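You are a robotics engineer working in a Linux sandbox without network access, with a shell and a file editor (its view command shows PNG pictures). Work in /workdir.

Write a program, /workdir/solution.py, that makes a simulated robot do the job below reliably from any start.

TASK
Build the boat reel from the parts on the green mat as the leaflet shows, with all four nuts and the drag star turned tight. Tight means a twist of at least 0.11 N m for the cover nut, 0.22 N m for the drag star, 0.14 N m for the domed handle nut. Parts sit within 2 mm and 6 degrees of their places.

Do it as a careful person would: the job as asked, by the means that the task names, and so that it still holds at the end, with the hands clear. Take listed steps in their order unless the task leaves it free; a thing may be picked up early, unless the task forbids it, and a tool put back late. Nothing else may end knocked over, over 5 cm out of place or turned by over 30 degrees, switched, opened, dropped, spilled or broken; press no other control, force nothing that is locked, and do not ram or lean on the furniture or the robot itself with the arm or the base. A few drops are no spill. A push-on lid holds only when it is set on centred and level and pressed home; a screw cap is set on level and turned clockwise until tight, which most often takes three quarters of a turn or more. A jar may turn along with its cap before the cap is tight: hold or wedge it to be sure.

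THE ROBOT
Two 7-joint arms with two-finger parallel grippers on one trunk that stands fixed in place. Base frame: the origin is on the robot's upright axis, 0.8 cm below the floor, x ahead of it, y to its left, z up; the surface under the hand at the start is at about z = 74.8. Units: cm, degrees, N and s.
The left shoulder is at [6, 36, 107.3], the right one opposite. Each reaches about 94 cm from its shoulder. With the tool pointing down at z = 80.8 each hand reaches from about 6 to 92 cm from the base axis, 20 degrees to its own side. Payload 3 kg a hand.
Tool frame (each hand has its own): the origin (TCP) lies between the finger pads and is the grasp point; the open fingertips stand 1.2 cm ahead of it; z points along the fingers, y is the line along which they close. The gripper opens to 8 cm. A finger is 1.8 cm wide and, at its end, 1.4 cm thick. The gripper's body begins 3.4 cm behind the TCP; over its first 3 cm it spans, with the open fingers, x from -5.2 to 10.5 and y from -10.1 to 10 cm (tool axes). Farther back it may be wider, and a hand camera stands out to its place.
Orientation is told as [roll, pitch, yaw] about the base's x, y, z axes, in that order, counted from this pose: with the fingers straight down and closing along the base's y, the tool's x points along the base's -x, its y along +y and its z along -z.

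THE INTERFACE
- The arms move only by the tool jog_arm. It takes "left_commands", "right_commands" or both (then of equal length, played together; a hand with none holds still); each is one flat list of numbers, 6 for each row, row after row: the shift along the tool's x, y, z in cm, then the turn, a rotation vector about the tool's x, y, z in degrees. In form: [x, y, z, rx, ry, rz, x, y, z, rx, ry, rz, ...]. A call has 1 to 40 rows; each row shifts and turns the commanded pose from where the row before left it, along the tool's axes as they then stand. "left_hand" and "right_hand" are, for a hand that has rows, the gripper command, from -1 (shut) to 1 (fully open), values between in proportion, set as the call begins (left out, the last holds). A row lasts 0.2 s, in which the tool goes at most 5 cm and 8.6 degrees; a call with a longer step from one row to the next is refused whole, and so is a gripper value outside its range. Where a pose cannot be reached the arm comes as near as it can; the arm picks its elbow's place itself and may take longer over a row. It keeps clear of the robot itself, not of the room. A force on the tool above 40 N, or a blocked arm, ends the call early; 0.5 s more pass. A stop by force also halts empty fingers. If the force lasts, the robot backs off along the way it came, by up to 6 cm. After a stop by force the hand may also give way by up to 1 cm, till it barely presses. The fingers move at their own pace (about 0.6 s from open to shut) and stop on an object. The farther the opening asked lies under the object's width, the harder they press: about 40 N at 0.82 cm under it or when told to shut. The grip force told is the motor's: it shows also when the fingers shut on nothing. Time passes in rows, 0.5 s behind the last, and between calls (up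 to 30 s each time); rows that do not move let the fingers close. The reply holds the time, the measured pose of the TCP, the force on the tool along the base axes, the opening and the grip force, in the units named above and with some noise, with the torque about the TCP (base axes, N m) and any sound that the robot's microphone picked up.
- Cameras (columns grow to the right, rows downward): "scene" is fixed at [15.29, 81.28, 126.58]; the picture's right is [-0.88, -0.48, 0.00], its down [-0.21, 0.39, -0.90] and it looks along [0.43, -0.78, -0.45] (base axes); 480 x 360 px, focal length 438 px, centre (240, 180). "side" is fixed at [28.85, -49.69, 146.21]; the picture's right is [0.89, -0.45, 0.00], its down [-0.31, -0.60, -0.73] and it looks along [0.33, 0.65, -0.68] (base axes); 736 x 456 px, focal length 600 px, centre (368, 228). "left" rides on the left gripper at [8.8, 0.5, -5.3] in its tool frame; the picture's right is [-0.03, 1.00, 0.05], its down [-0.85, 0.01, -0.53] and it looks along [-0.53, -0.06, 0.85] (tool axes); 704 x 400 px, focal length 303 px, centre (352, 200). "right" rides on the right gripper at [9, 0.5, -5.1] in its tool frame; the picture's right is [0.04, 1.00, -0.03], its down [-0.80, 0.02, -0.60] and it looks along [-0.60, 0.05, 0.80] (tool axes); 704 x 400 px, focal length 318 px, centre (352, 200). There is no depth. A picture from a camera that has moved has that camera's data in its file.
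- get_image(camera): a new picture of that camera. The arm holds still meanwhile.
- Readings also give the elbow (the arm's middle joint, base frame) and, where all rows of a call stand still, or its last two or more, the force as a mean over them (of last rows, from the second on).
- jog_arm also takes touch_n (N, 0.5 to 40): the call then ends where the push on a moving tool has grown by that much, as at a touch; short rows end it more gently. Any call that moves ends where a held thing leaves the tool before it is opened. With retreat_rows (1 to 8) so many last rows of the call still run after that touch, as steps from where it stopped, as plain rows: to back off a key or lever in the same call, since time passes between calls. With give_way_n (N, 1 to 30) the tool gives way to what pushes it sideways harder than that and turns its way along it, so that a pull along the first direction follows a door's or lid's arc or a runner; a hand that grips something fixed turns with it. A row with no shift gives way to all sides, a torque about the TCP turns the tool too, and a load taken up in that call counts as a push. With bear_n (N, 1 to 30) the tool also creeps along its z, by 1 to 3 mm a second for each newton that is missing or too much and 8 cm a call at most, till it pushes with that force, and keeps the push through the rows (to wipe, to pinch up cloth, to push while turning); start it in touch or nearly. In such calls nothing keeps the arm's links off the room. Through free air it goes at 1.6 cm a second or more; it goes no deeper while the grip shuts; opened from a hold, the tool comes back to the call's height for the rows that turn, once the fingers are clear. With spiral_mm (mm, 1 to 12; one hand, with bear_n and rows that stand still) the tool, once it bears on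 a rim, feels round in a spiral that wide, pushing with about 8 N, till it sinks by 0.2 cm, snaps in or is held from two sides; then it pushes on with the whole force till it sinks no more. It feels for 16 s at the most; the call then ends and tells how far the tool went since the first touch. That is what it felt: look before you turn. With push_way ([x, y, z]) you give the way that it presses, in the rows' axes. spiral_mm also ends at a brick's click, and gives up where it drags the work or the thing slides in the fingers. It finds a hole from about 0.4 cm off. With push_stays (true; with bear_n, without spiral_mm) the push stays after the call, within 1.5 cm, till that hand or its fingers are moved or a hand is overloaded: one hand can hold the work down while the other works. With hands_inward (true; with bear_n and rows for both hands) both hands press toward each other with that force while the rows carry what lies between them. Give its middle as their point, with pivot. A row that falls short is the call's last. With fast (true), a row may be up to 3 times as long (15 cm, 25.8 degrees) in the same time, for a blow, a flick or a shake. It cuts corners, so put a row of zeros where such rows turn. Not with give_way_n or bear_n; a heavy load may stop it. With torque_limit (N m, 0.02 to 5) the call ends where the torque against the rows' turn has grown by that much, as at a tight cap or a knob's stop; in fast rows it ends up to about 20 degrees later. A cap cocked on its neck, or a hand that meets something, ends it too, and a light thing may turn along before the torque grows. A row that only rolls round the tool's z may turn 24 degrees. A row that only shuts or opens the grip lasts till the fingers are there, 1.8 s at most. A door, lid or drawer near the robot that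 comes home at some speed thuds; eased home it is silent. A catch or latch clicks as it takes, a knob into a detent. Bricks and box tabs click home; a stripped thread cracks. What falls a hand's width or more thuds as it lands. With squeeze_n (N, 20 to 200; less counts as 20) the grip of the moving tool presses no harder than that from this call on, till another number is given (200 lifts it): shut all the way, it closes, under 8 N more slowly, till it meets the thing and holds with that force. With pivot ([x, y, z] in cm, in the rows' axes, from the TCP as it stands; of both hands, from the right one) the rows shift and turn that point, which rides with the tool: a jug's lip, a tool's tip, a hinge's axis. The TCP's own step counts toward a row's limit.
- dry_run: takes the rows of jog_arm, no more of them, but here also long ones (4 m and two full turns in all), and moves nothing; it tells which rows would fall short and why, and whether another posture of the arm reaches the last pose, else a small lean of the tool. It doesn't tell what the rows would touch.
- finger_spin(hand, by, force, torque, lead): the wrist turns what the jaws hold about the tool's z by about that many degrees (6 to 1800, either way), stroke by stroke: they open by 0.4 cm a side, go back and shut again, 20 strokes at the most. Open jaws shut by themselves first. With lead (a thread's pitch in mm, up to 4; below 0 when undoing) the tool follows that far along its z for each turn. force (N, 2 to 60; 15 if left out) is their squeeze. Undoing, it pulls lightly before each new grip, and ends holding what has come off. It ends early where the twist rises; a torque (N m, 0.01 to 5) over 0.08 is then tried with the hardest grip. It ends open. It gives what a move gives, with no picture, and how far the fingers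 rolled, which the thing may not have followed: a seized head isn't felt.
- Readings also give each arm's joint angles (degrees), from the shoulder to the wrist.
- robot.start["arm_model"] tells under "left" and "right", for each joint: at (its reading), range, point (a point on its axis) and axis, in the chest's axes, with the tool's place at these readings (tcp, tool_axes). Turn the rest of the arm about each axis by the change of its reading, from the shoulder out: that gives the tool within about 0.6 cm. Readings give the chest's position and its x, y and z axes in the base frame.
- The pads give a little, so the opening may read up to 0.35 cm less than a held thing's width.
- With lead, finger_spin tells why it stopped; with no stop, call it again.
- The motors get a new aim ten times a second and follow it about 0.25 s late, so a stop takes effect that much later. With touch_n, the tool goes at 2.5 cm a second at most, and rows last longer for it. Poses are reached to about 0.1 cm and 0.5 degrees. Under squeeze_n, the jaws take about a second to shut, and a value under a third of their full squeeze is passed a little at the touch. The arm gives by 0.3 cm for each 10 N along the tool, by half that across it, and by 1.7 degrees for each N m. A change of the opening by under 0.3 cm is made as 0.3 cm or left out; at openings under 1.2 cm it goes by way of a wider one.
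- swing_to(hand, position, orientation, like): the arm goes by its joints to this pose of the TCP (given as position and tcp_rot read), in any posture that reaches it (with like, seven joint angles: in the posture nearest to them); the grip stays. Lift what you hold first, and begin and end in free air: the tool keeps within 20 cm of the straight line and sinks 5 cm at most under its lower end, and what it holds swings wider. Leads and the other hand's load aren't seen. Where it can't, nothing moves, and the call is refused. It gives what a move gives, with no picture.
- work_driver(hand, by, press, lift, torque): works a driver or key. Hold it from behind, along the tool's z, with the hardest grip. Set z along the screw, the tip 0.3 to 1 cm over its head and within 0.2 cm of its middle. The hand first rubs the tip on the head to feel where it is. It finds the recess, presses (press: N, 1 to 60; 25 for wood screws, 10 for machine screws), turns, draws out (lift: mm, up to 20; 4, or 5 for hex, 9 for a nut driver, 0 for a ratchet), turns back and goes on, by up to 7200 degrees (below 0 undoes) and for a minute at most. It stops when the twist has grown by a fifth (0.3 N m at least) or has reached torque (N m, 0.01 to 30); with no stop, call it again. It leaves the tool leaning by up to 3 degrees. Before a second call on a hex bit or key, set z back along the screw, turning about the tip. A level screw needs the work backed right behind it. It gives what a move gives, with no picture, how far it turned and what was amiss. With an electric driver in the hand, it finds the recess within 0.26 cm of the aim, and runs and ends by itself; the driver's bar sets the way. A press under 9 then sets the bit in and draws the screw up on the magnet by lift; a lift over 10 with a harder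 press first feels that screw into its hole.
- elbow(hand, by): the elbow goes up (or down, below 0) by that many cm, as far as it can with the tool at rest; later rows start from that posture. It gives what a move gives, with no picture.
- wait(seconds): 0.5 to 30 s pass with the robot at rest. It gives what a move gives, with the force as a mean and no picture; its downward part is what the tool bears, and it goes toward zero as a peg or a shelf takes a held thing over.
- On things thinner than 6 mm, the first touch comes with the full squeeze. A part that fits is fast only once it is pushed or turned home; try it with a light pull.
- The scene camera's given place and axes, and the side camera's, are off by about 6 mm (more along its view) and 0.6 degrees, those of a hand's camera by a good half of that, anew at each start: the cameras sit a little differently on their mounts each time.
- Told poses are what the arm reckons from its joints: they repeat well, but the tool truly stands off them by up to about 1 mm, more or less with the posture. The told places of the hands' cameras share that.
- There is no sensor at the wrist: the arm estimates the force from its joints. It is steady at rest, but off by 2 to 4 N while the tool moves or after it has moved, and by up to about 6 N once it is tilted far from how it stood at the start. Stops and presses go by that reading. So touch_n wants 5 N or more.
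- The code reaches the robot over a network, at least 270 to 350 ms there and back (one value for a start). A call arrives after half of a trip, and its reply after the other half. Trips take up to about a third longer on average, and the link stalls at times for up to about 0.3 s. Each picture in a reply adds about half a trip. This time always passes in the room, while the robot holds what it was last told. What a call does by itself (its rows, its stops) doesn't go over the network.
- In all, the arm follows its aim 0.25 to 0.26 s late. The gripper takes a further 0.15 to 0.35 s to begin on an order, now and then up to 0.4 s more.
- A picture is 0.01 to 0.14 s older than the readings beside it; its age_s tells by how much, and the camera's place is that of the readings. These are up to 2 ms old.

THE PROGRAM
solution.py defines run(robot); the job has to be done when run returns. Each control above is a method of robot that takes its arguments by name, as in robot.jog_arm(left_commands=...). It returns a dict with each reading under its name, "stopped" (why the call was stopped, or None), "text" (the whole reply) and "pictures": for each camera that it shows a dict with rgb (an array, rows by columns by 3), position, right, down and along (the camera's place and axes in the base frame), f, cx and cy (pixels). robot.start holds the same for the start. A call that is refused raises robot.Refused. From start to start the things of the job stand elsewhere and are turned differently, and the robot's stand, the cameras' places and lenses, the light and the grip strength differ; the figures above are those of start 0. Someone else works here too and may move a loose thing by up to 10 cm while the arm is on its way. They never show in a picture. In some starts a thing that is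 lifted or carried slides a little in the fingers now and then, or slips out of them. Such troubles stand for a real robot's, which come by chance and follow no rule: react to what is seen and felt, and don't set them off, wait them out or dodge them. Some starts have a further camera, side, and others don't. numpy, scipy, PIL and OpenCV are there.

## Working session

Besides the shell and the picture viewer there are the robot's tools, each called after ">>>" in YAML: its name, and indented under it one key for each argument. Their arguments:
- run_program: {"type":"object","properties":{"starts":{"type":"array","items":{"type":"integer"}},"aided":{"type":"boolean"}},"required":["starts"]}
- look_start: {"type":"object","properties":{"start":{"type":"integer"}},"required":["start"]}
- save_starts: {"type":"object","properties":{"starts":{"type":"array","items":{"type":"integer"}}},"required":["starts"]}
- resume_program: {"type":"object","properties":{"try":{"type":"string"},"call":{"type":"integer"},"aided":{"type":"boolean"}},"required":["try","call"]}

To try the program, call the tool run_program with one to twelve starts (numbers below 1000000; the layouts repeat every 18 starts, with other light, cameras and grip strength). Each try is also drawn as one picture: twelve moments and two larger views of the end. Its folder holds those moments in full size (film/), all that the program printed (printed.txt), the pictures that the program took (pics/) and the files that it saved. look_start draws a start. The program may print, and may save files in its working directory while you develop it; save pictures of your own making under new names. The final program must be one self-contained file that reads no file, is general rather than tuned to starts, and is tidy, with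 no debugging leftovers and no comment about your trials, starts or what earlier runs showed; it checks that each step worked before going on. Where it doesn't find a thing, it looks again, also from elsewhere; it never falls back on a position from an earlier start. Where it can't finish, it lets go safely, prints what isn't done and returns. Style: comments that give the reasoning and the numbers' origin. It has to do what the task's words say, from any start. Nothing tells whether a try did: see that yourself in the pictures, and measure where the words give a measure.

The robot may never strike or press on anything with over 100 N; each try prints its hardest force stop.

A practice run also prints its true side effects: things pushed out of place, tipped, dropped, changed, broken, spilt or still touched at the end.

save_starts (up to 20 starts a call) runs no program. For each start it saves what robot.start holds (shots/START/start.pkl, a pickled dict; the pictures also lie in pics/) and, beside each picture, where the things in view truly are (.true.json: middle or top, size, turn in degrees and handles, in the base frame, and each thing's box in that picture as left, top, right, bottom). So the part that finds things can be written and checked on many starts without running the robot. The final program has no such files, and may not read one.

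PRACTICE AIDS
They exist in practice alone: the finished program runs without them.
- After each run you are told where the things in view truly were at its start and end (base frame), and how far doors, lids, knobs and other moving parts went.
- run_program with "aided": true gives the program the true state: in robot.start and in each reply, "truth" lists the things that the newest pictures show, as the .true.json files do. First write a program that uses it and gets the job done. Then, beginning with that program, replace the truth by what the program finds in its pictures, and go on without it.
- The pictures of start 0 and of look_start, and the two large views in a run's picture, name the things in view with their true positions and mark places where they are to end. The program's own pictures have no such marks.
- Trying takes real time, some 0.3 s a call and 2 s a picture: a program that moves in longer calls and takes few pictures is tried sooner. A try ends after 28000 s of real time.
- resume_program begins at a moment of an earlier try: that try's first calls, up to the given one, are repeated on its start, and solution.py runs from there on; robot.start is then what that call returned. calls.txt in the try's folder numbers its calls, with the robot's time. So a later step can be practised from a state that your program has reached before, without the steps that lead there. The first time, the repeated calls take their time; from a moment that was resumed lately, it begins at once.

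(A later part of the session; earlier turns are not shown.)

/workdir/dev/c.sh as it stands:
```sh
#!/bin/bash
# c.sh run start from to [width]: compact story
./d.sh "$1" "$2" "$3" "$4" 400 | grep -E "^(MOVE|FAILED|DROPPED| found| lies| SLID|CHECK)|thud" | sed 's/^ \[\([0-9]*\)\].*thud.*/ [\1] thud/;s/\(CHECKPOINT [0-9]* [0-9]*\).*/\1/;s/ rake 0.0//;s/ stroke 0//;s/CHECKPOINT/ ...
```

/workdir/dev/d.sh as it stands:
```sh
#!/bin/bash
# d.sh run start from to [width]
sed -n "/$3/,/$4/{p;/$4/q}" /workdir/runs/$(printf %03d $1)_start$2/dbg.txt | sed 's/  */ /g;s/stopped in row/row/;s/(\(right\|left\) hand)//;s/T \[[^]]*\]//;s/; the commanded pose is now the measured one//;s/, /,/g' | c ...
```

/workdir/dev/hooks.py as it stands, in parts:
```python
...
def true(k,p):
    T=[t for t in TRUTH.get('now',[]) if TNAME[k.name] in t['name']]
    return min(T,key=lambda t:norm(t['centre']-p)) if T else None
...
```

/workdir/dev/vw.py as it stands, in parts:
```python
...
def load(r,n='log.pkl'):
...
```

```bash
cd /workdir/dev; cat lib.py show.py | head -90; ./d.sh 42 139 "CHECKPOINT 9 339" "CHECKPOINT 9 359" 170; ./d.sh 42 139 "cost 37.9" "CHECKPOINT" 170;  ./c.sh 42 139 "bench" "CHECKPOINT 0" 170; grep -n "stopped\|thud" ../runs/042_start139/dbg.txt | grep -v "TOUCH\|torque" | cut -c1-250
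```

```text
import glob,sys
for f in sorted(glob.glob('/workdir/src/*.py')): exec(compile(open(f).read(),f,'exec'))
from vw import sv,zoom,load
def mkviews(L,cams=None):
    cams={} if cams is None else cams
    out=[]
    for p in L:
        if p['arm'] not in cams: cams[p['arm']]=Camera(Pose(p['p'],p['R']).inverse()*told_pose(p))
        out.append(View(p,cams[p['arm']],p['w']))
    return out,cams
def draw(view,bodies,size=500,pad=12,g=0.8,others=()):
    rows=[(b,b.edges(view,[o for o in bodies if o is not b]+list(others))) for b in bodies]
    uv=np.vstack([view.trace(b,r)[0] for b,r in rows])
    if not len(uv): return np.zeros((size,size,3),'u1')
    lo,hi=uv.min(0)-pad,uv.max(0)+pad; w=int(max(hi-lo)); c=((lo+hi-w)/2).astype(int); s=size/w
    im=zoom(view.rgb,c[0],c[1],w,w,s,g,False)
    for q in (uv-c+.5)*s-.5: cv2.circle(im,tuple(np.rint(q*4).astype(int)),5,(255,0,60),-1,cv2.LINE_AA,2)
    return im
def adjust_shape(scene, spread, reaches=(3,2.5,2,1.5,1.5,1.5)):
    spread = np.asarray(spread, float); x=np.zeros(len(spread))
    def allrows(v,b): return np.vstack([e for s in b.shape for e in s.edges(b.local(v.pose.p))])
    for reach in reaches:
        found=[]
        for v,b,others in scene(x):
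            rows=allrows(v,b); P=b.point(rows[:,:3]); m=v.shows(P)
            for o in (b,*others): m&=~o.hides(P,v.pose.p)
            uv,n=v.trace(b,rows[m]); found.append((m,n,*v.nearest_edges(uv,n,rows[m,6],reach),rows))
        def across(y):
            o=[]
            for (v,b,_),f in zip(scene(y),found):
                r=allrows(v,b); r=r if len(r)==len(f[0]) else f[4]
                o.append((v.project(b.point(r[f[0],:3]))*f[1]).sum(1))
            return np.concatenate(o)
        here=across(x); J=np.array([(across(x+1e-5*e)-here)/1e-5 for e in np.eye(len(x))]).T
        off=np.concatenate([f[2] for f in found]); st=np.concatenate([f[3] for f in found]); step=np.zeros(len(x))
        for width in np.geomspace(reach,max(.4,reach/5),6):
            w=st/(1+((off-J@step)/width)**2)**2/.25; N=J.T@(J*w[:,None])+np.diag(spread**-2.)
            step=np.linalg.solve(N,J.T@(w*off)-x/spread**2)
        x=x+step
    return x,np.linalg.inv(N)
def measure(name,fn,D,p,yaw,s,views,sp=.1,freez=1e-4):
    K=list(D)
    def body(x): return Body(fn({k:D[k]+v for k,v in zip(K,x[4:])}),Pose(np.array(p)+x[:3],about_z(yaw+x[3])),s)
    b=body(np.zeros(4+len(K))); views=[v for v in views if len(b.edges(v))>15]
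    x,C=adjust_shape(lambda x:(lambda b:[(v,b,()) for v in views])(body(x)),[1,1,freez,3]+[2 if k.startswith('a_') else sp for k in K])
    b=body(x); print(name,len(views),b.pose.p,round(b.pose.yaw,2),'match %.2f'%match(b,views),{k:round(float(D[k]+v),3) for k,v in zip(K,x[4:])})
    views.sort(key=lambda v:-len(b.edges(v))/norm(v.pose.p-b.pose.p)**2)
    return b,views
def runviews(r):
    L=load(r); S=load(r,'state.pkl'); V,c=mkviews(L)
    for k in c: e=S['arms'][k]['error']; c[k].correction=Pose(e[:3],turn(e[3:])); vars(c[k]).update(S['arms'][k].get('more',{}))
    for i,(v,p) in enumerate(zip(V,L)): v.tag=p['tag']; v.log=p; v.id=i
    return V,S
TNAME={'bearing':'bearing','spool':'spool','bridge':'gear bridge','ratchet wheel':'ratchet','pinion':'pinion gear','drive gear':'brass drive gear','drag disc':'carbon','pressure plate':'pressure','gear cover':'gear cover','cover nut':'cover nut','spacer sleeve':'sleeve','drag star':'drag star','handle':'twin grip','handle nut':'domed'}
ALLK=[BEARING,SPOOL,BRIDGE,RATCHET,PINION,GEAR,DISC,PLATE,COVER,NUT,SLEEVE,STAR,HANDLE,CAP]
SURVEYS=[(16,s) for s in range(18,27)]+[(9,9),(9,13),(9,2),(9,6)]
class FakeRobot:
    Refused=Exception
    def __init__(s,n):
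        import tr; s.start=tr.start(n)
def bench_of(r):
    V,S=runviews(r); B=Bench(FakeRobot(r[1] if r[1]<36 else r[1]%18))
    for a in B.arms:
        W=[v for v in V if v.log['arm']==a.name]; a.camera=W[0].camera; f=S['arms'][a.name]['frame']; B.frame=a.frame=Body(FRAME,Pose(*f[:2]),f[2]); a.cal=W[1:6]
    return B,V,S
def true_bodies(T,s,dz=.06):
    return [(k,Body(k.shape,Pose([*t['centre'][:2],t['foot_top_z'][0]+dz],about_z(t['yaw']+(90 if k in (BRIDGE,COVER) else 0))),s),t) for k in ALLK for t in T if TNAME[k.name] in t['name']]
import pickle
def logof(r): return pickle.load(open(f"/workdir/runs/{r[0]:03d}_start{r[1]}/log.pkl","rb"))
def pick(r,ids):
    L=pickle.load(open(f'/workdir/runs/{r[0]:03d}_start{r[1]}/log.pkl','rb')); S=load(r,'state.pkl'); L2=[]
    for i in ids: p=dict(L[i]); p['rgb']=cv2.imread(f'/workdir/runs/{r[0]:03d}_start{r[1]}/views/{i}.png'); L2.append(p)
    V,c=mkviews(L2)
    for k in c: e=S['arms'][k]['error']; c[k].correction=Pose(e[:3],turn(e[3:])); vars(c[k]).update(S['arms'][k].get('more',{}))
    for i,v,p in zip(ids,V,L2): v.tag=p['tag']; v.log=p; v.id=i
    return V,S
from lib import *
import sys
K={k.name:k for k in ALLK}
def crop(v,p,r,size=330):
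    c=v.project(p); w=int(2*r*v.f/norm(v.pose.p-p)); im=zoom(v.rgb,int(c[0]-w/2),int(c[1]-w/2),w,w,size/w,.8,False); cv2.putText(im,str(v.id),(2,14),0,.5,(255,0,0),1); return im
def fits(v): return [Body(K[n].shape,Pose(p,R),s) for w,n,p,R,s in v.log.get('fit',[]) if w!='found']
def frame_of(S,v): f=S['arms'][v.log['arm']]['frame']; return Body(FRAME,Pose(*f[:2]),f[2])
if __name__=='__main__':
    V,S=runviews(eval(sys.argv[1])); ids=eval(sys.argv[2])
    if len(sys.argv)>3: a=eval(sys.argv[3]); sv('a',[crop(V[i],frame_of(S,V[i]).point(a[:3]),a[3]) for i in ids],4)
    else: sv('a',[draw(V[i],fits(V[i])[-1:],330) if fits(V[i]) else crop(V[i],V[i].tool.p,4) for i in ids],4)
CHECKPOINT 9 339 1508s cpu 257s 330MB
MOVE cover nut ('left','cost 4.0 tilt 0 rake 0.0 yaw 52 stroke 260')
 [340] l [60.41,14.22,85.51] [0.1,0.0,10.0] F [4.4,0.5,0.5]  w 2.89 0.0 
 [341] l {'left_hand': -0.26} [60.4,14.21,85.52] [0.1,0.0,10.0] F [4.3,0.6,0.5]  w 2.89 0.0 
 sighted 116 cover nut 0.89 [60.4 14.09 75.01] t0 
 [343] l {'touch_n': 6} [60.44,14.24,83.58] [0.1,0.0,10.0] F [0.4,0.5,-0.5]  w 2.89 0.0 row 3 : TOUCH
FAILED the hand met something on the way down to it
 [344] l {'left_hand': -0.28} [60.41,14.14,83.6] [0.1,0.0,10.0] F [-0.3,-0.3,-0.4]  w 2.89 0.0 
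 [345] l [60.38,14.17,87.6] [0.1,0.0,10.0] F [1.6,-0.1,-1.1]  w 2.89 0.0 
CHECKPOINT 9 345 1533s cpu 266s 330MB
MOVE cover nut ('left','cost 5.9 tilt 0 rake 0.0 yaw 52 stroke 260')
 [346] l [60.4,14.11,85.52] [-0.3,0.0,-59.9] F [-1.9,-0.7,-0.9]  w 2.89 0.0 
 [347] l {'left_hand': -0.26} [60.39,14.11,85.51] [-0.3,0.0,-59.9] F [-2.0,-0.6,-0.8]  w 2.89 0.0 
 sighted 117 cover nut 0.89 [60.39 14.15 75.01] t0 
 [349] l {'touch_n': 6} [60.34,14.16,78.88] [-0.3,0.0,-59.9] F [1.0,-2.0,-0.4]  w 2.89 0.0 
 sighted 118 cover nut 0.88 [60.35 14.22 75.11] t0 
 [351] l {'touch_n': 6} [60.35,14.16,76.6] [0.2,0.2,-59.9] F [1.3,-1.1,0.0]  w 2.89 0.1 
 sighted 119 cover nut 0.87 [60.35 14.2 75.1 ] t0 
 [353] l {'left_hand': -1.0} [60.35,14.17,76.6] [0.2,0.2,-59.9] F [1.2,-1.1,0.0]  w 1.56 21.0 
 gripped 120 cover nut 0.84 w -0.08 load [-0.01 -0. 0.04] 
 [355] l [60.31,14.21,79.07] [0.2,0.3,-59.9] F [-1.7,-1.6,-1.2]  w 1.56 20.9 
 [356] l [62.71,14.15,88.1] [-0.1,0.2,21.7] F [-0.9,-1.7,-0.1]  w 0.0 16.3 heard: thud | row 17 : the held thing left the tool
 [357] l [62.71,14.14,88.1] [-0.1,0.2,21.7] F [-0.3,-1.6,-0.1]  w 0.0 16.9 
FAILED it slipped out of the fingers
 [358] l {'left_hand': -0.39} [62.71,14.15,88.1] [-0.1,0.2,21.7] F [-0.4,-1.7,-0.1]  w 2.41 0.1 
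 [359] l [62.72,14.12,92.07] [-0.1,0.3,21.7] F [-2.3,-0.3,-1.4]  w 2.41 0.0 
CHECKPOINT 9 359 1589s cpu 281s 330MB
MOVE cover nut ('right','cost 37.9 tilt 24 rake 0.0 yaw 148 stroke 0')
 [802] r [81.57,-10.46,87.34] [0.0,24.0,161.8] F [-0.3,1.4,1.4]  w 4.02 0.0 
 [803] r {'right_hand': -0.26} [81.57,-10.47,87.34] [0.0,24.0,161.8] F [-0.3,1.4,1.4]  w 3.02 0.1 
 sighted 273 cover nut 0.32 [ 80.96 -10.26 77.39] t180 
FAILED it is not where it was seen before
 [805] r {'right_hand': -0.24} [81.57,-10.47,87.34] [0.0,24.0,161.8] F [-0.4,1.4,1.5]  w 3.02 0.1 
 [806] r [81.51,-10.47,91.29] [0.1,23.9,161.9] F [1.5,0.1,1.8]  w 3.02 0.0 
CHECKPOINT 11 806 3032s cpu 654s 330MB
152:  [146]  l {'bear_n': 20, 'spiral_mm': 2.0, 'push_way': [0.0017453283658983088, -1.0842021724855044e-19, 0.9999984769132877]} [74.25, 11.87, 79.0] [-0.7, -0.1, 72.4] F [-2.1, -0.8, 1.9] T [0.07, 0.04, 0.03] w 2.04 21.3 the left tool went since th
390:  [356]  l  [62.71, 14.15, 88.1] [-0.1, 0.2, 21.7] F [-0.9, -1.7, -0.1] T [0.07, -0.11, -0.02] w 0.0 16.3 heard: thud | stopped in row 17 (left hand): the held thing left the tool; the commanded pose is now the measured one
1065:  [1053]  l {'bear_n': 10, 'spiral_mm': 4.0, 'push_way': [0.008726535498373936, -0.0017452619091421206, 0.9999604000354534]} [71.8, 11.28, 87.24] [-0.1, 1.0, -13.0] F [-1.1, -0.5, 0.0] T [0.02, -0.12, -0.06] w 1.39 21.4 the left tool went since 
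```

```bash
cd /workdir; ls runs/042_start139/film; python3 -c "
import json,glob
for f in glob.glob('shots/13/**/*true.json',recursive=True):
  d=json.load(open(f))
  print([(x['name'],x['centre'],x['size']) for x in (d if isinstance(d,list) else d['things']) if not any(k in x['name'] for k in ('nut','star','handle','gear cover','bridge','sleeve'))])"
```

```text
00_0s.png
01_66s.png
02_154s.png
03_298s.png
04_540s.png
05_836s.png
06_1291s.png
07_1590s.png
08_1991s.png
09_2465s.png
10_3039s.png
11_3648s.png
[('red sealed bearing', [48.8, 17.7, 75.5], [2.2, 2.2, 1.0]), ('boat reel spool', [84.3, 0.2, 78.8], [6.9, 6.9, 7.2]), ('pinion gear', [64.0, 0.7, 75.7], [1.5, 1.5, 1.5]), ('dark ratchet wheel', [88.3, -8.0, 77.1], [2.7, 2.7, 0.4]), ('brass drive gear', [54.6, 1.9, 75.5], [3.5, 3.5, 1.0]), ('carbon drag disc', [80.8, -10.4, 77.0], [3.1, 3.1, 0.2]), ('pressure plate', [91.7, -17.0, 75.4], [3.0, 3.0, 0.9])]
[('red sealed bearing', [48.8, 17.7, 75.5], [2.2, 2.2, 1.0]), ('boat reel spool', [84.3, 0.2, 78.8], [6.9, 6.9, 7.2]), ('pinion gear', [64.0, 0.7, 75.7], [1.5, 1.5, 1.5]), ('dark ratchet wheel', [88.3, -8.0, 77.1], [2.7, 2.7, 0.4]), ('brass drive gear', [54.6, 1.9, 75.5], [3.5, 3.5, 1.0]), ('carbon drag disc', [80.8, -10.4, 77.0], [3.1, 3.1, 0.2]), ('pressure plate', [91.7, -17.0, 75.4], [3.0, 3.0, 0.9])]
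[('red sealed bearing', [48.8, 17.7, 75.5], [2.2, 2.2, 1.0]), ('boat reel spool', [84.3, 0.2, 78.8], [6.9, 6.9, 7.2]), ('pinion gear', [64.0, 0.7, 75.7], [1.5, 1.5, 1.5]), ('dark ratchet wheel', [88.3, -8.0, 77.1], [2.7, 2.7, 0.4]), ('brass drive gear', [54.6, 1.9, 75.5], [3.5, 3.5, 1.0]), ('carbon drag disc', [80.8, -10.4, 77.0], [3.1, 3.1, 0.2]), ('pressure plate', [91.7, -17.0, 75.4], [3.0, 3.0, 0.9])]
[('red sealed bearing', [48.8, 17.7, 75.5], [2.2, 2.2, 1.0]), ('boat reel spool', [84.3, 0.2, 78.8], [6.9, 6.9, 7.2]), ('pinion gear', [64.0, 0.7, 75.7], [1.5, 1.5, 1.5]), ('dark ratchet wheel', [88.3, -8.0, 77.1], [2.7, 2.7, 0.4]), ('brass drive gear', [54.6, 1.9, 75.5], [3.5, 3.5, 1.0]), ('carbon drag disc', [80.8, -10.4, 77.0], [3.1, 3.1, 0.2]), ('pressure plate', [91.7, -17.0, 75.4], [3.0, 3.0, 0.9])]
```

View /workdir/runs/042_start139/film.png

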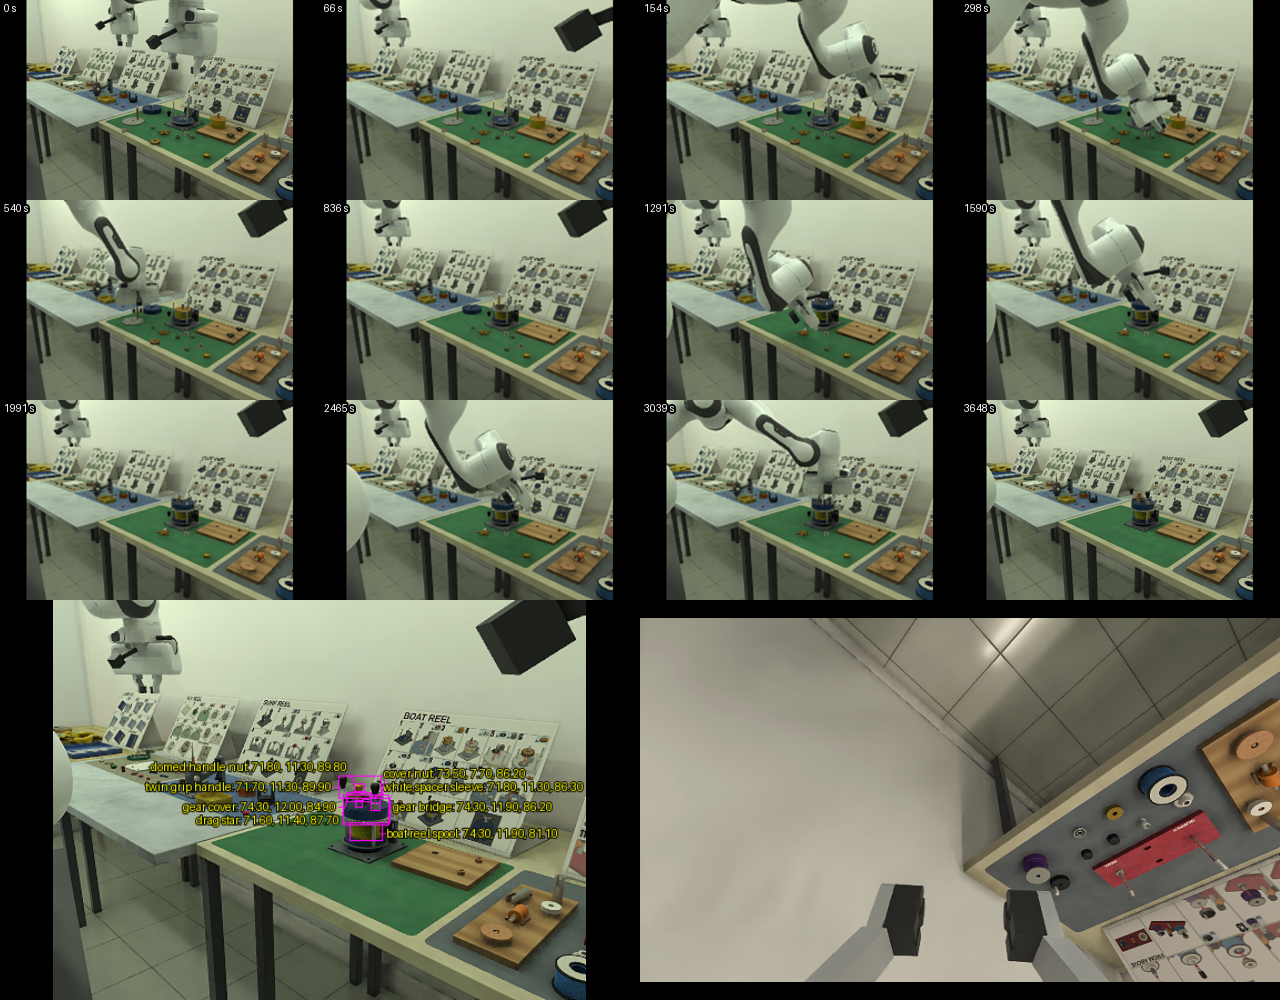

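```bash
cd /workdir/dev; ./d.sh 42 139 "CHECKPOINT 6 270" "CHECKPOINT 8" 140 | head -40; grep -E "^(294|300|305) " ../runs/042_start139/calls.txt; grep -E "^MOVE|^FAILED|^CHECK" ../runs/042_start139/dbg.txt | head -12; python3 - <<'E'
from show import *
import glob
ims=[cv2.resize(cv2.imread(f)[130:330,300:480,::-1],None,fx=1.8,fy=1.8,interpolation=cv2.INTER_CUBIC) for f in sorted(glob.glob('/workdir/runs/042_start139/film/*'))[:8]]
sv('a',ims,4)
E
```

```text
CHECKPOINT 6 270 1323s cpu 233s 330MB
MOVE drag disc ('right','cost 11.9 tilt 18 rake 0.0 yaw 137 stroke 0')
 [271] l [40.24,59.95,109.27] [0.0,0.4,35.0] F [1.0,-1.5,-0.4]  w 4.36 0.0 
 [272] r [80.72,-10.4,87.13] [-0.1,17.8,149.9] F [0.4,2.1,0.9]  w 3.58 0.1 
 [273] r {'right_hand': 0.12} [80.71,-10.4,87.14] [-0.2,17.8,149.9] F [0.3,2.1,1.0]  w 4.49 0.0 
 sighted 92 drag disc 0.75 [ 80.67 -10.31 76.25] t0 
 [275] r {'touch_n': 6} [80.64,-10.31,80.47] [-0.1,17.8,149.9] F [0.1,0.7,1.8]  w 4.49 0.0 
 sighted 93 drag disc 0.84 [ 80.87 -10.4 77.05] t0 
 [277] r {'touch_n': 6} [80.89,-10.38,78.81] [-0.1,18.3,149.9] F [0.3,0.9,3.3]  w 4.49 0.1 
 [278] r {'touch_n': 6} [80.89,-10.38,78.2] [-0.1,18.3,149.9] F [0.8,0.6,2.4]  w 4.49 0.1 
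 sighted 94 drag disc 0.80 [ 80.87 -10.41 77.07] t0 
 [280] r {'right_hand': -1.0} [80.87,-10.39,78.18] [0.3,18.3,150.5] F [0.9,1.6,2.5]  w 3.02 20.6 
 gripped 95 drag disc 0.76 w -0.14 load [ 0.2 -0.02 -0.58] 
 [282] r [80.86,-10.34,80.67] [0.4,18.2,150.5] F [0.1,-0.2,-1.1]  w 3.02 21.3 
 [283] r [71.84,11.31,96.25] [0.0,18.2,152.5] F [0.3,1.4,2.2]  w 3.02 20.4 
 held 96 drag disc 0.88 
 [285] r {'touch_n': 8} [71.79,11.24,92.33] [0.0,18.2,152.5] F [0.3,1.2,1.2]  w 3.02 21.0 
 held 97 drag disc 0.87 
 frame [0.01 0.03 0.09] -0.01
 [287] r [71.78,11.24,91.55] [0.0,18.2,152.0] F [0.0,0.5,3.1]  w 3.02 21.7 
 [288] r {'touch_n': 6} [71.72,11.27,87.48] [0.0,18.2,152.0] F [1.1,-0.2,2.6]  w 3.02 21.1 
 felt drag disc 0 [-0.04 0.02 11.31] to 11.27 w 3.02
 [289] r {'right_hand': -0.01} [71.73,11.27,87.49] [0.0,18.2,152.5] F [-0.7,0.4,2.7]  w 4.02 0.1 
 [290] r [71.76,11.29,90.02] [0.0,18.2,152.5] F [-0.8,0.0,-0.6]  w 4.02 0.1 
 [292] r [71.7,11.26,96.97] [0.0,18.2,152.5] F [-0.2,0.3,1.1]  w 4.02 0.0 
 placed 98 drag disc 0.84 rise -0.05 lean 2.3 
CHECKPOINT 7 293 1389s cpu 243s 330MB
MOVE pressure plate ('left','cost 5.1 tilt 0 rake 0.0 yaw 2 stroke 0')
 [294] r [40.64,-60.12,109.23] [0.2,0.2,-34.9] F [-0.5,2.4,1.3]  w 4.02 0.1 
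 [296] l [67.32,-9.2,85.75] [0.3,-0.3,144.2] F [-1.2,-2.0,-1.5]  w 4.36 0.0 
 [297] l {'left_hand': -0.32} [67.33,-9.18,85.76] [0.3,-0.3,144.2] F [-1.3,-2.0,-1.3]  w 2.76 0.0 
 sighted 100 pressure plate 0.83 [67.38 -9.11 75.11] t0 
 [299] l {'touch_n': 6} [67.33,-9.07,79.07] [-0.2,0.1,144.3] F [-1.0,-0.7,-1.8]  w 2.76 0.1 
 sighted 101 pressure plate 0.85 [67.38 -9.12 75.11] t0 
 [301] l {'touch_n': 6} [67.39,-9.11,76.69] [0.1,0.1,143.9] F [1.4,-2.2,0.2]  w 2.76 0.1 
 sighted 102 pressure plate 0.76 [67.37 -9.11 75.1 ] t0 
 [303] l {'left_hand': -1.0} [67.38,-9.12,76.6] [0.1,0.1,143.9] F [2.7,-1.0,0.9]  w 1.33 21.3 
 gripped 103 pressure plate 0.77 w -0.07 load [ 0.07 -0.01 -0.02] 
 [305] l [67.36,-9.15,79.1] [0.1,0.1,143.9] F [2.3,-1.1,-1.9]  w 1.33 20.7 
 [306] l [68.26,-5.05,89.25] [0.3,0.5,17.3] F [-2.3,-0.8,-2.8]  w 1.33 20.8 
294 835.7 s jog_arm
300 851.8 s get_image
305 859.6 s jog_arm
MOVE pressure plate ('right', 'cost 16.6 tilt 38 rake 0.0 yaw 108 stroke 0')
FAILED it is not where it was seen before
MOVE pressure plate ('right', 'cost 18.5 tilt 38 rake 0.0 yaw 107 stroke 0')
FAILED the hand met something on the way down to it
MOVE pressure plate ('right', 'cost 23.9 tilt 38 rake 0.0 yaw 108 stroke 0')
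MOVE cover nut ('right', 'cost 6.6 tilt 0 rake 0.0 yaw -19 stroke 0')
CHECKPOINT 0 127 974s cpu 200s 330MB
MOVE bearing ('left', 'cost 12.4 tilt 0 rake 0.0 yaw 57 stroke 0')
CHECKPOINT 1 156 1041s cpu 202s 330MB
MOVE spool ('left', 'cost 5.0 tilt 24 rake 0.0 yaw 222 stroke 0')
CHECKPOINT 2 177 1084s cpu 207s 330MB
MOVE bridge ('left', 'cost 0.5 tilt 0 rake 0.0 yaw 0 stroke 0')
```

View /workdir/v/a.png

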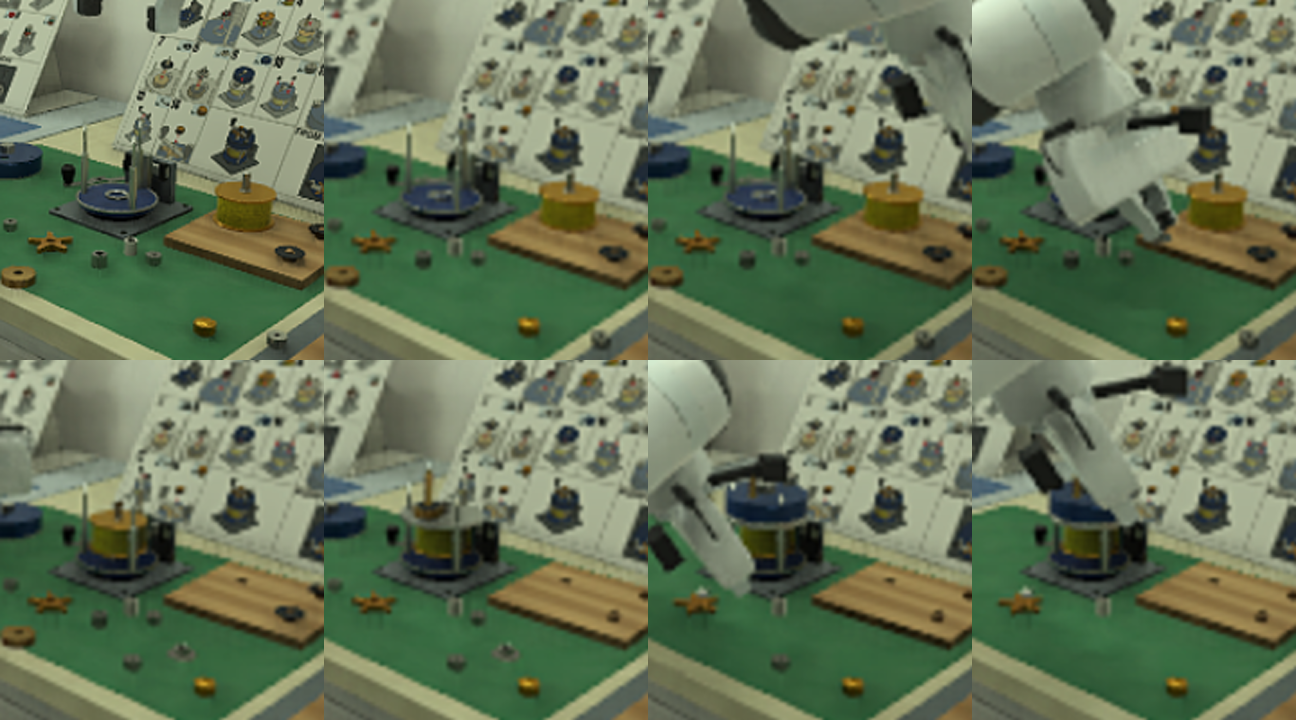

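```bash
cd /workdir/dev; ./d.sh 42 139 "MOVE pressure plate ('right', 'cost 16.6" "MOVE cover nut" 140 | head -36; python3 - <<'E'
from show import *
import glob
F=sorted(glob.glob('/workdir/runs/042_start139/film/*'))
print(cv2.imread(F[0]).shape)
ims=[cv2.resize(cv2.imread(f)[170:370,-180:,::-1],None,fx=1.8,fy=1.8,interpolation=cv2.INTER_CUBIC) for f in F[:4]]
sv('a',ims,4)
E
```

```text
MOVE pressure plate ('right','cost 16.6 tilt 38 rake 0.0 yaw 108 stroke 0')
 [56] r [91.71,-17.03,85.74] [0.1,37.9,-169.8] F [-0.8,1.2,1.8]  w 7.96 0.1 
 [57] r {'right_hand': -0.32} [91.7,-17.03,85.76] [0.1,37.9,-169.8] F [-0.8,1.2,1.8]  w 2.72 0.2 
 sighted 20 pressure plate 0.80 [ 91.67 -17.01 74.96] t0 
 [59] r {'touch_n': 6} [91.68,-17.03,79.21] [0.1,37.9,-169.7] F [-0.8,1.8,1.4]  w 2.72 0.1 
 sighted 21 pressure plate -0.06 [ 91.68 -17.01 75.03] t0 
FAILED it is not where it was seen before
 [61] r {'right_hand': -0.32} [91.68,-17.04,79.22] [0.1,37.9,-169.8] F [-0.8,1.8,1.5]  w 2.72 0.1 
 [62] r [91.69,-17.05,83.25] [0.1,37.9,-170.3] F [-0.7,0.9,0.2]  w 2.72 0.1 
 [63] r [87.12,-9.87,89.68] [0.0,32.3,150.6] F [-0.2,2.7,1.5]  w 2.72 0.1 
 [65] r [79.39,-14.03,90.66] [0.0,21.9,148.5] F [0.6,2.2,1.4]  w 2.72 0.0 
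 [67] r [86.22,-20.17,98.61] [0.1,21.9,143.3] F [0.9,0.7,0.7]  w 2.72 0.0 
 cand pressure plate 0.27 [76.9 4.2] t42 lo1.4; 0.24 [ 94.8 -15.1] t173 lo-1.1; 0.24 [ 94.8 -15.1] t173 lo-1.1; 0.19 [ 94.7 -15.1] t1 lo0.0;
 [69] r [59.86,-11.66,92.65] [0.0,31.9,156.0] F [-0.2,0.6,0.6]  w 2.72 0.0 
 [71] r [72.48,-8.33,92.7] [0.0,31.8,155.2] F [-0.1,1.3,0.5]  w 2.72 0.0 
 [73] r [85.07,-8.62,92.67] [0.3,32.0,-160.6] F [0.3,0.7,0.7]  w 2.72 0.1 
 [75] r [40.49,-60.13,109.11] [0.2,-0.2,-34.7] F [0.5,0.9,-1.0]  w 2.72 0.1 
 [76] l [79.27,15.4,92.14] [-0.2,31.8,164.5] F [-0.9,-1.7,-0.2]  w 8.0 0.2 
 [78] l [75.33,32.13,92.22] [0.3,32.0,-135.0] F [-2.0,-0.2,-2.0]  w 8.0 0.0 
 [81] l [62.47,29.1,92.16] [-0.2,32.2,-138.6] F [-0.6,-2.3,0.0]  w 8.0 0.2 
 [83] l [58.11,28.86,92.21] [0.0,32.1,-8.0] F [2.6,-0.1,0.4]  w 8.0 0.1 
 [85] l [63.1,5.85,92.13] [0.2,32.1,-27.9] F [4.8,-1.7,-0.6]  w 8.0 0.0 
 found 32 gear cover 0.88 [71.08 34.41 74.98] t1 
 found 32 cover nut 0.87 [60.42 14.2 75.01] t2 
 found 32 cover nut 0.87 [69.29 -1.91 74.96] t1 
 found 32 bridge 0.86 [56.7 26.47 75.15] t0 
 found 32 drive gear 0.83 [54.65 1.93 74.95] t1 
 found 32 cover nut 0.82 [ 68.03 -21.06 75.1 ] t1 
 found 32 pinion 0.82 [64.07 0.68 74.95] t3 
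 found 32 spacer sleeve 0.81 [68.79 1.56 74.99] t1 
 found 32 spool 0.79 [84.31 0.21 75.13] t0 
 found 32 ratchet wheel 0.77 [88.37 -8.06 76.89] t2 
 found 32 handle 0.76 [79.11 22.8 74.95] t0 
 found 32 drag star 0.74 [61.86 7.34 74.97] t0 
 found 32 bearing 0.73 [48.74 17.78 75.07] t1 
 found 32 handle nut 0.71 [ 64.1 -16.09 76. ] t5 
(400, 640, 3)
```

View /workdir/v/a.png

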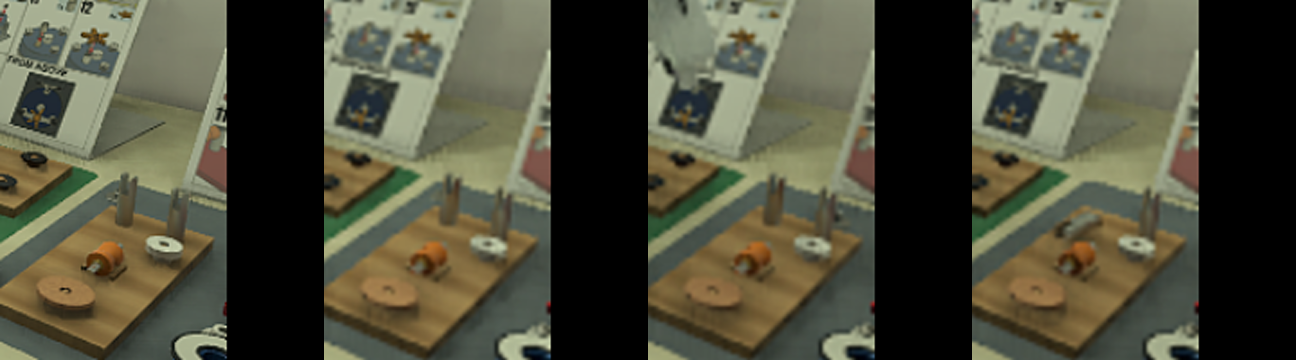

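```bash
cd /workdir/dev; ./d.sh 42 139 "MOVE pressure plate ('right', 'cost 18.5" "MOVE cover nut" 140 | head -26; cat ../src/37_finding.py | sed -n '/^class Ground/,/^def find_boards/p'; sed -n '/^def take(/,/^def /p' ../src/80_skills.py
```

```text
MOVE pressure plate ('right','cost 18.5 tilt 38 rake 0.0 yaw 107 stroke 0')
 [87] l [40.38,60.12,109.09] [0.0,0.1,34.8] F [-0.4,-0.9,-0.9]  w 8.0 0.0 
 [89] r [92.78,-23.95,85.7] [0.2,38.1,-169.9] F [-0.4,1.2,1.5]  w 2.72 0.0 
 [90] r {'right_hand': -0.32} [92.78,-23.95,85.73] [0.2,38.1,-169.9] F [-0.4,1.2,1.7]  w 2.72 0.0 
 sighted 33 pressure plate 0.78 [ 92.71 -23.9 74.95] t0 
 [92] r {'touch_n': 6} [92.7,-23.9,80.93] [0.2,37.9,-169.9] F [-0.3,2.1,0.9]  w 2.72 0.2 row 7 : TOUCH
FAILED the hand met something on the way down to it
 [93] r {'right_hand': -0.32} [92.71,-23.9,80.94] [0.2,38.1,-169.9] F [-0.3,2.1,0.9]  w 2.72 0.0 
 [94] r [92.7,-23.87,84.96] [-0.2,37.7,-170.2] F [0.4,0.4,0.2]  w 2.72 0.1 
MOVE pressure plate ('right','cost 23.9 tilt 38 rake 0.0 yaw 108 stroke 0')
 [95] r [92.76,-24.04,85.74] [-0.1,38.1,-180.0] F [-0.1,1.3,2.3]  w 2.72 0.0 
 [96] r {'right_hand': -0.32} [92.76,-24.04,85.76] [-0.1,38.1,-180.0] F [-0.2,1.3,2.4]  w 2.72 0.0 
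 sighted 34 pressure plate 0.79 [ 92.69 -23.87 74.95] t0 
 [98] r {'touch_n': 6} [92.7,-23.85,79.21] [-0.1,38.1,-180.0] F [-0.7,1.7,2.0]  w 2.72 0.1 
 sighted 35 pressure plate 0.88 [ 92.69 -23.85 74.94] t0 
 [100] r {'touch_n': 6} [92.7,-23.85,76.75] [-0.1,38.1,-180.0] F [0.4,1.0,3.3]  w 2.7 0.1 
 sighted 36 pressure plate 0.90 [ 92.7 -23.85 75. ] t0 
 [102] r {'right_hand': -1.0} [92.7,-23.86,76.76] [-0.4,37.7,179.8] F [-0.7,1.3,2.3]  w 1.35 20.8 
 gripped 37 pressure plate 0.81 w -0.05 load [ 0.04 0. -0. ] 
 [104] r [92.73,-23.87,79.24] [-0.4,37.6,179.8] F [-0.2,1.0,0.3]  w 1.35 21.5 
 [105] r [67.26,-9.09,83.0] [-0.1,37.6,114.2] F [-1.0,1.8,2.3]  w 1.35 21.3 
 [106] r [67.27,-9.12,83.0] [-0.1,37.6,114.2] F [-1.0,1.8,2.5]  w 1.35 21.1 
 held 38 pressure plate 0.73 
 [108] r {'touch_n': 6} [67.31,-9.13,77.83] [-0.1,37.6,114.2] F [-0.8,1.3,2.4]  w 1.35 21.0 
 [109] r {'touch_n': 6} [67.28,-9.1,76.77] [0.1,37.9,114.2] F [-2.2,1.7,6.8]  w 1.35 20.9 
 [110] r {'right_hand': -0.45} [67.32,-9.06,76.77] [0.3,37.9,114.3] F [-0.7,2.2,2.0]  w 2.25 0.1 
class Ground:
    """A map of the table: where the bare green mat was seen, how far each place is off the mat, and
    what has changed since the first survey."""
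    CELL, HALF = 0.25, 55

    def __init__(self, frame, views):
        self.corner, self.level = frame.pose.p[:2] - self.HALF, frame.pose.p[2]
        self.points = raster([*self.corner, self.level], 2 * self.HALF, self.CELL)
        self.green = np.zeros(self.points.shape[:2], np.float32)
        self.changed = np.zeros_like(self.green)
        self.before = [(view.pose.p, self.shades(view)) for view in views]
        self.update(views)
        mat = np.argwhere((self.room > 0.6) & (norm(self.points - frame.pose.p) < 42))[:, ::-1].astype(np.int32)
        if len(mat) * self.CELL ** 2 < 300:
            raise Failed('the green mat was not found')
        corners = cv2.boxPoints(cv2.minAreaRect(mat))
        self.off_mat = self.outside(corners)
        self.off_side = self.outside(np.vstack([corners, corners - 20 / self.CELL * frame.pose.R[:2, 0]]))

    def outside(self, corners):
        """How far each place lies outside the hull of these cells; below 0 within it."""
        inside = cv2.fillConvexPoly(np.zeros(self.green.shape, np.uint8), cv2.convexHull(np.rint(corners).astype(np.int32)), 1)
        return ((ndimage.distance_transform_edt(1 - inside) - ndimage.distance_transform_edt(inside)) * self.CELL).astype(np.float32)

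    def update(self, views):
        """Each place gets the share of the views that see it green; those from straight above count most."""
        total, green = np.full_like(self.green, 1e-3), self.green * 1e-3
        for view in views:
            weight = view.shows(self.points) * np.exp(-(norm(self.points[..., :2] - view.pose.p[:2]) / 13) ** 2)
            total += weight
            green += weight * (view.unlike(self.points, 'mat') < 3)
        self.green = green / total
        self.room = (ndimage.distance_transform_edt(self.green > 0.4) * self.CELL).astype(np.float32)

    def shades(self, view):
        """The logarithm of each place's brightness, where the view shows it."""
        grey = sample(view.smooth, view.project(self.points)).mean(2)
        return np.where(view.shows(self.points), np.log((grey + 15) / 128), np.nan).astype(np.float16)

    def compare(self, views):
        """Notes where the views differ from the first ones that were taken from the same places."""
        total, changed = np.full_like(self.green, 0.5), np.zeros_like(self.green)
        for view, (eye, before) in itertools.product(views, self.before):
            if norm(view.pose.p - eye) < 2:
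                # What has changed alike over 6 cm is the exposure or a shadow.
                now = self.shades(view).astype(np.float32)
                now -= np.nanmedian(now - before)
                light = cv2.medianBlur(np.clip(128.5 + 200 * np.nan_to_num(now - before), 0, 255).astype(np.uint8), 25)
                now -= (light - 128.0) / 200
                shifts = itertools.product((-1, 0, 1), repeat=2)  # the two may lie a cell apart
                steps = np.array([now - np.roll(before, shift, (0, 1)) for shift in shifts])
                step = np.maximum(steps.min(0), -steps.max(0))
                total += np.isfinite(step)
                changed += step > 0.06
        self.changed = changed / total * (self.off_mat < 25)

    def has_changed(self, point):
        return sample(self.changed, ((point + grid(1, 0.25))[:, :2] - self.corner) / self.CELL).mean() > 0.1

    def beyond(self, points):
        """How far the points are outside the mat's edge; below 0 on it."""
        return sample(self.off_mat, (points[..., :2] - self.corner) / self.CELL)

    def beside(self, points):
        """How far the points are beside the mat or behind it, where other things stand. Before it, the table ends."""
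        return sample(self.off_side, (points[..., :2] - self.corner) / self.CELL)

    def free(self, points):
        """How far the points are from the nearest place that is not bare mat."""
        return sample(self.room, (points[..., :2] - self.corner) / self.CELL)

    def under(self, bodies):
        """Which places lie under these bodies or right beside them."""
        mask = np.zeros(self.green.shape, np.uint8)
        for body in bodies:
            hull = cv2.convexHull(np.rint((body.skin[:, :2] - self.corner) / self.CELL).astype(np.int32))
            cv2.fillConvexPoly(mask, hull, 1)
            cv2.polylines(mask, [hull], True, 1, 3)
        return mask > 0

    def spots(self, radius, known, boards):
        """Places where something of about that size, and not a known body, covers the mat, or has
        turned up on a board or off the mat; the likeliest first."""
        covered = (1 - self.green) * np.maximum((self.off_mat < 0) & ~self.under(boards), self.changed) * ~self.under(known)
        width = 0.6 * radius / self.CELL
        blob = cv2.GaussianBlur(covered, (0, 0), width) - 1.5 * cv2.GaussianBlur(covered, (0, 0), 2.5 * width)
        peaks = (blob >= cv2.dilate(blob, np.ones((7, 7)))) & (blob > 0.1)
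        return self.points[peaks][np.argsort(-blob[peaks])]


def raised_points(views, ground):
    """Marks that stand above the table beside the mat, each placed by two views."""
    sift, found, points = cv2.SIFT_create(600), [], [np.zeros((0, 3))]
    for view in views:
        keys, looks = sift.detectAndCompute(cv2.cvtColor(view.rgb, cv2.COLOR_RGB2GRAY), view.clear)
        if len(keys) > 2:
            found.append((view.pose.p, view.rays([key.pt for key in keys]), looks))
    for (a, rays_a, looks_a), (b, rays_b, looks_b) in itertools.combinations(found, 2):
        pairs = [(m.queryIdx, m.trainIdx) for m, second in cv2.BFMatcher().knnMatch(looks_a, looks_b, k=2)
                 if m.distance < 0.75 * second.distance]
        if pairs:
            u, v = rays_a[[i for i, _ in pairs]], rays_b[[j for _, j in pairs]]
            across = np.cross(u, v)
            depth = (np.cross(b - a, v) * across).sum(1) / np.maximum(norm(across), 1e-6) ** 2
            meet = (norm(across) > 0.15) & (abs(unit(across) @ (b - a)) < 0.3) & (depth > 8) & (depth < 60)
            points.append((a + u * depth[:, None])[meet])
    points = np.unique(np.round(np.vstack(points), 1), axis=0)
    return points[(points[:, 2] > ground.level + 1.5) & (ground.beyond(points) > 0)]


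def find_leaflets(views, ground):
    """The leaflets are printed boards, 42 by 31 cm, that lean back by 31 degrees: planes through many marks."""
    points, boards = raised_points(views, ground), []
    while len(points) >= 15:
        planes = []
        for yaw in range(-45, 46):
            axes = about_z(yaw) @ turn([0, 31, 0])
            depths = np.sort(points @ axes[:, 0])
            counts = np.searchsorted(depths, depths + 0.6) - np.arange(len(depths))
            planes.append((counts.max(), yaw, depths[counts.argmax()] + 0.3, axes))
        count, _, depth, axes = max(planes)
        if count < 15:
            break
        local = points @ axes
        low, high = np.percentile(local[abs(local[:, 0] - depth) < 0.3], [2, 98], axis=0)
        foot = axes @ (depth, 0, (ground.level - depth * axes[2, 0]) / axes[2, 2])
        margin = max(5, 42 - (high - low)[1])  # what was not seen of it may be at either end
        board = Body(Shape([Block((0, low[1] - margin, 0), (3, high[1] + margin, 33))]), Pose(foot, axes))
        edge = board.point(spaced((0, low[1], 0), (0, high[1], 0), 1))
        if ground.beyond(edge).min() > -1.5 and min((high - low)[1:]) > 5:
            boards.append(board)
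        points = points[abs(local[:, 0] - depth) > 2]
    return boards


def nearest_views(views, points, others, most=3):
    """The nearest views that show nearly all of the points."""
    views = sorted(views, key=lambda view: norm(view.pose.p - points[0]))
    return list(itertools.islice((view for view in views if len(view.visible(points, others)) > 0.7 * len(points)), most))


def find_boards(views, frame, a, b):
def take(bench, move):
    """Comes down on the part in stages, looking before each, grips it and lifts it off."""
    part, arm, grip, body = move.part, move.arm, move.grip, move.body
    debug('move', part, move)  #DBG
    bench.use(arm)
    bench.move, part.last_seen = move, body.pose.p
    kind, others, views = part.kind, bench.bodies([part]), []
    away = way_up(body.pose * grip.pose)
    bench.travel(arm, grip.tool_at(body, bench.level).moved(2.5 * away + 6.5 * UP))
    arm.grip(grip.opening)
    for height, step in ((2.5, 1.0), (0, 0.3)):
        views.append(arm.look())
        body = sighted(kind, body, views, others)
        goal = grip.tool_at(body, bench.level).moved(height * away)
        arm.steer(goal, step, touch_n=TOUCH, rest=2)
        if norm(arm.pose.p - goal.p) > 0.35:
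            part.blocked.append(goal)
            raise Failed('the hand met something on the way down to it')
    if grip.hold.sink and not arm.shift(-grip.hold.sink * away, 0.1, touch_n=TOUCH, rest=1):
        arm.shift(-0.1 * away)  # the tips have to bear on what it lies on, or they pass over it
    views.append(arm.look())
    body = sighted(kind, body, views, others)
    arm.grip(0)
    move.gripped = True
    if not grip.closed_on(arm.opening):
        raise Lost('the fingers did not close on it')
    # The pads have centred the part between them and set it square to them.
    view = arm.look()
    in_hand, middle = view.tool.inverse() * body.pose, grip.pose.p - 0.5 * away @ body.pose.R
    axis = in_hand.R[:, 2]
    square = swing(axis, unit(axis * ((0, 1, 0) if abs(axis[1]) > 0.7 else (1, 0, 1)))) @ in_hand.R
    body = body.at(view.tool * Pose(in_hand(middle) * (1, 0, 1) - square @ middle, square))
    body = scan([body], [view], np.outer(np.arange(-0.5, 0.51, 0.05), unit(view.tool.R[:, 0] * (1, 1, 0))), others)[1]
    body = refine(body, [view], others, spin=kind.spin)
    arm.load, part.body = body.at(view.tool.inverse() * body.pose), None
    debug('gripped', kind, arm, view, body, grip)  #DBG
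    arm.shift(2.5 * away, 0.7)
    arm.check_load()


def look_at_load(bench, move):
```

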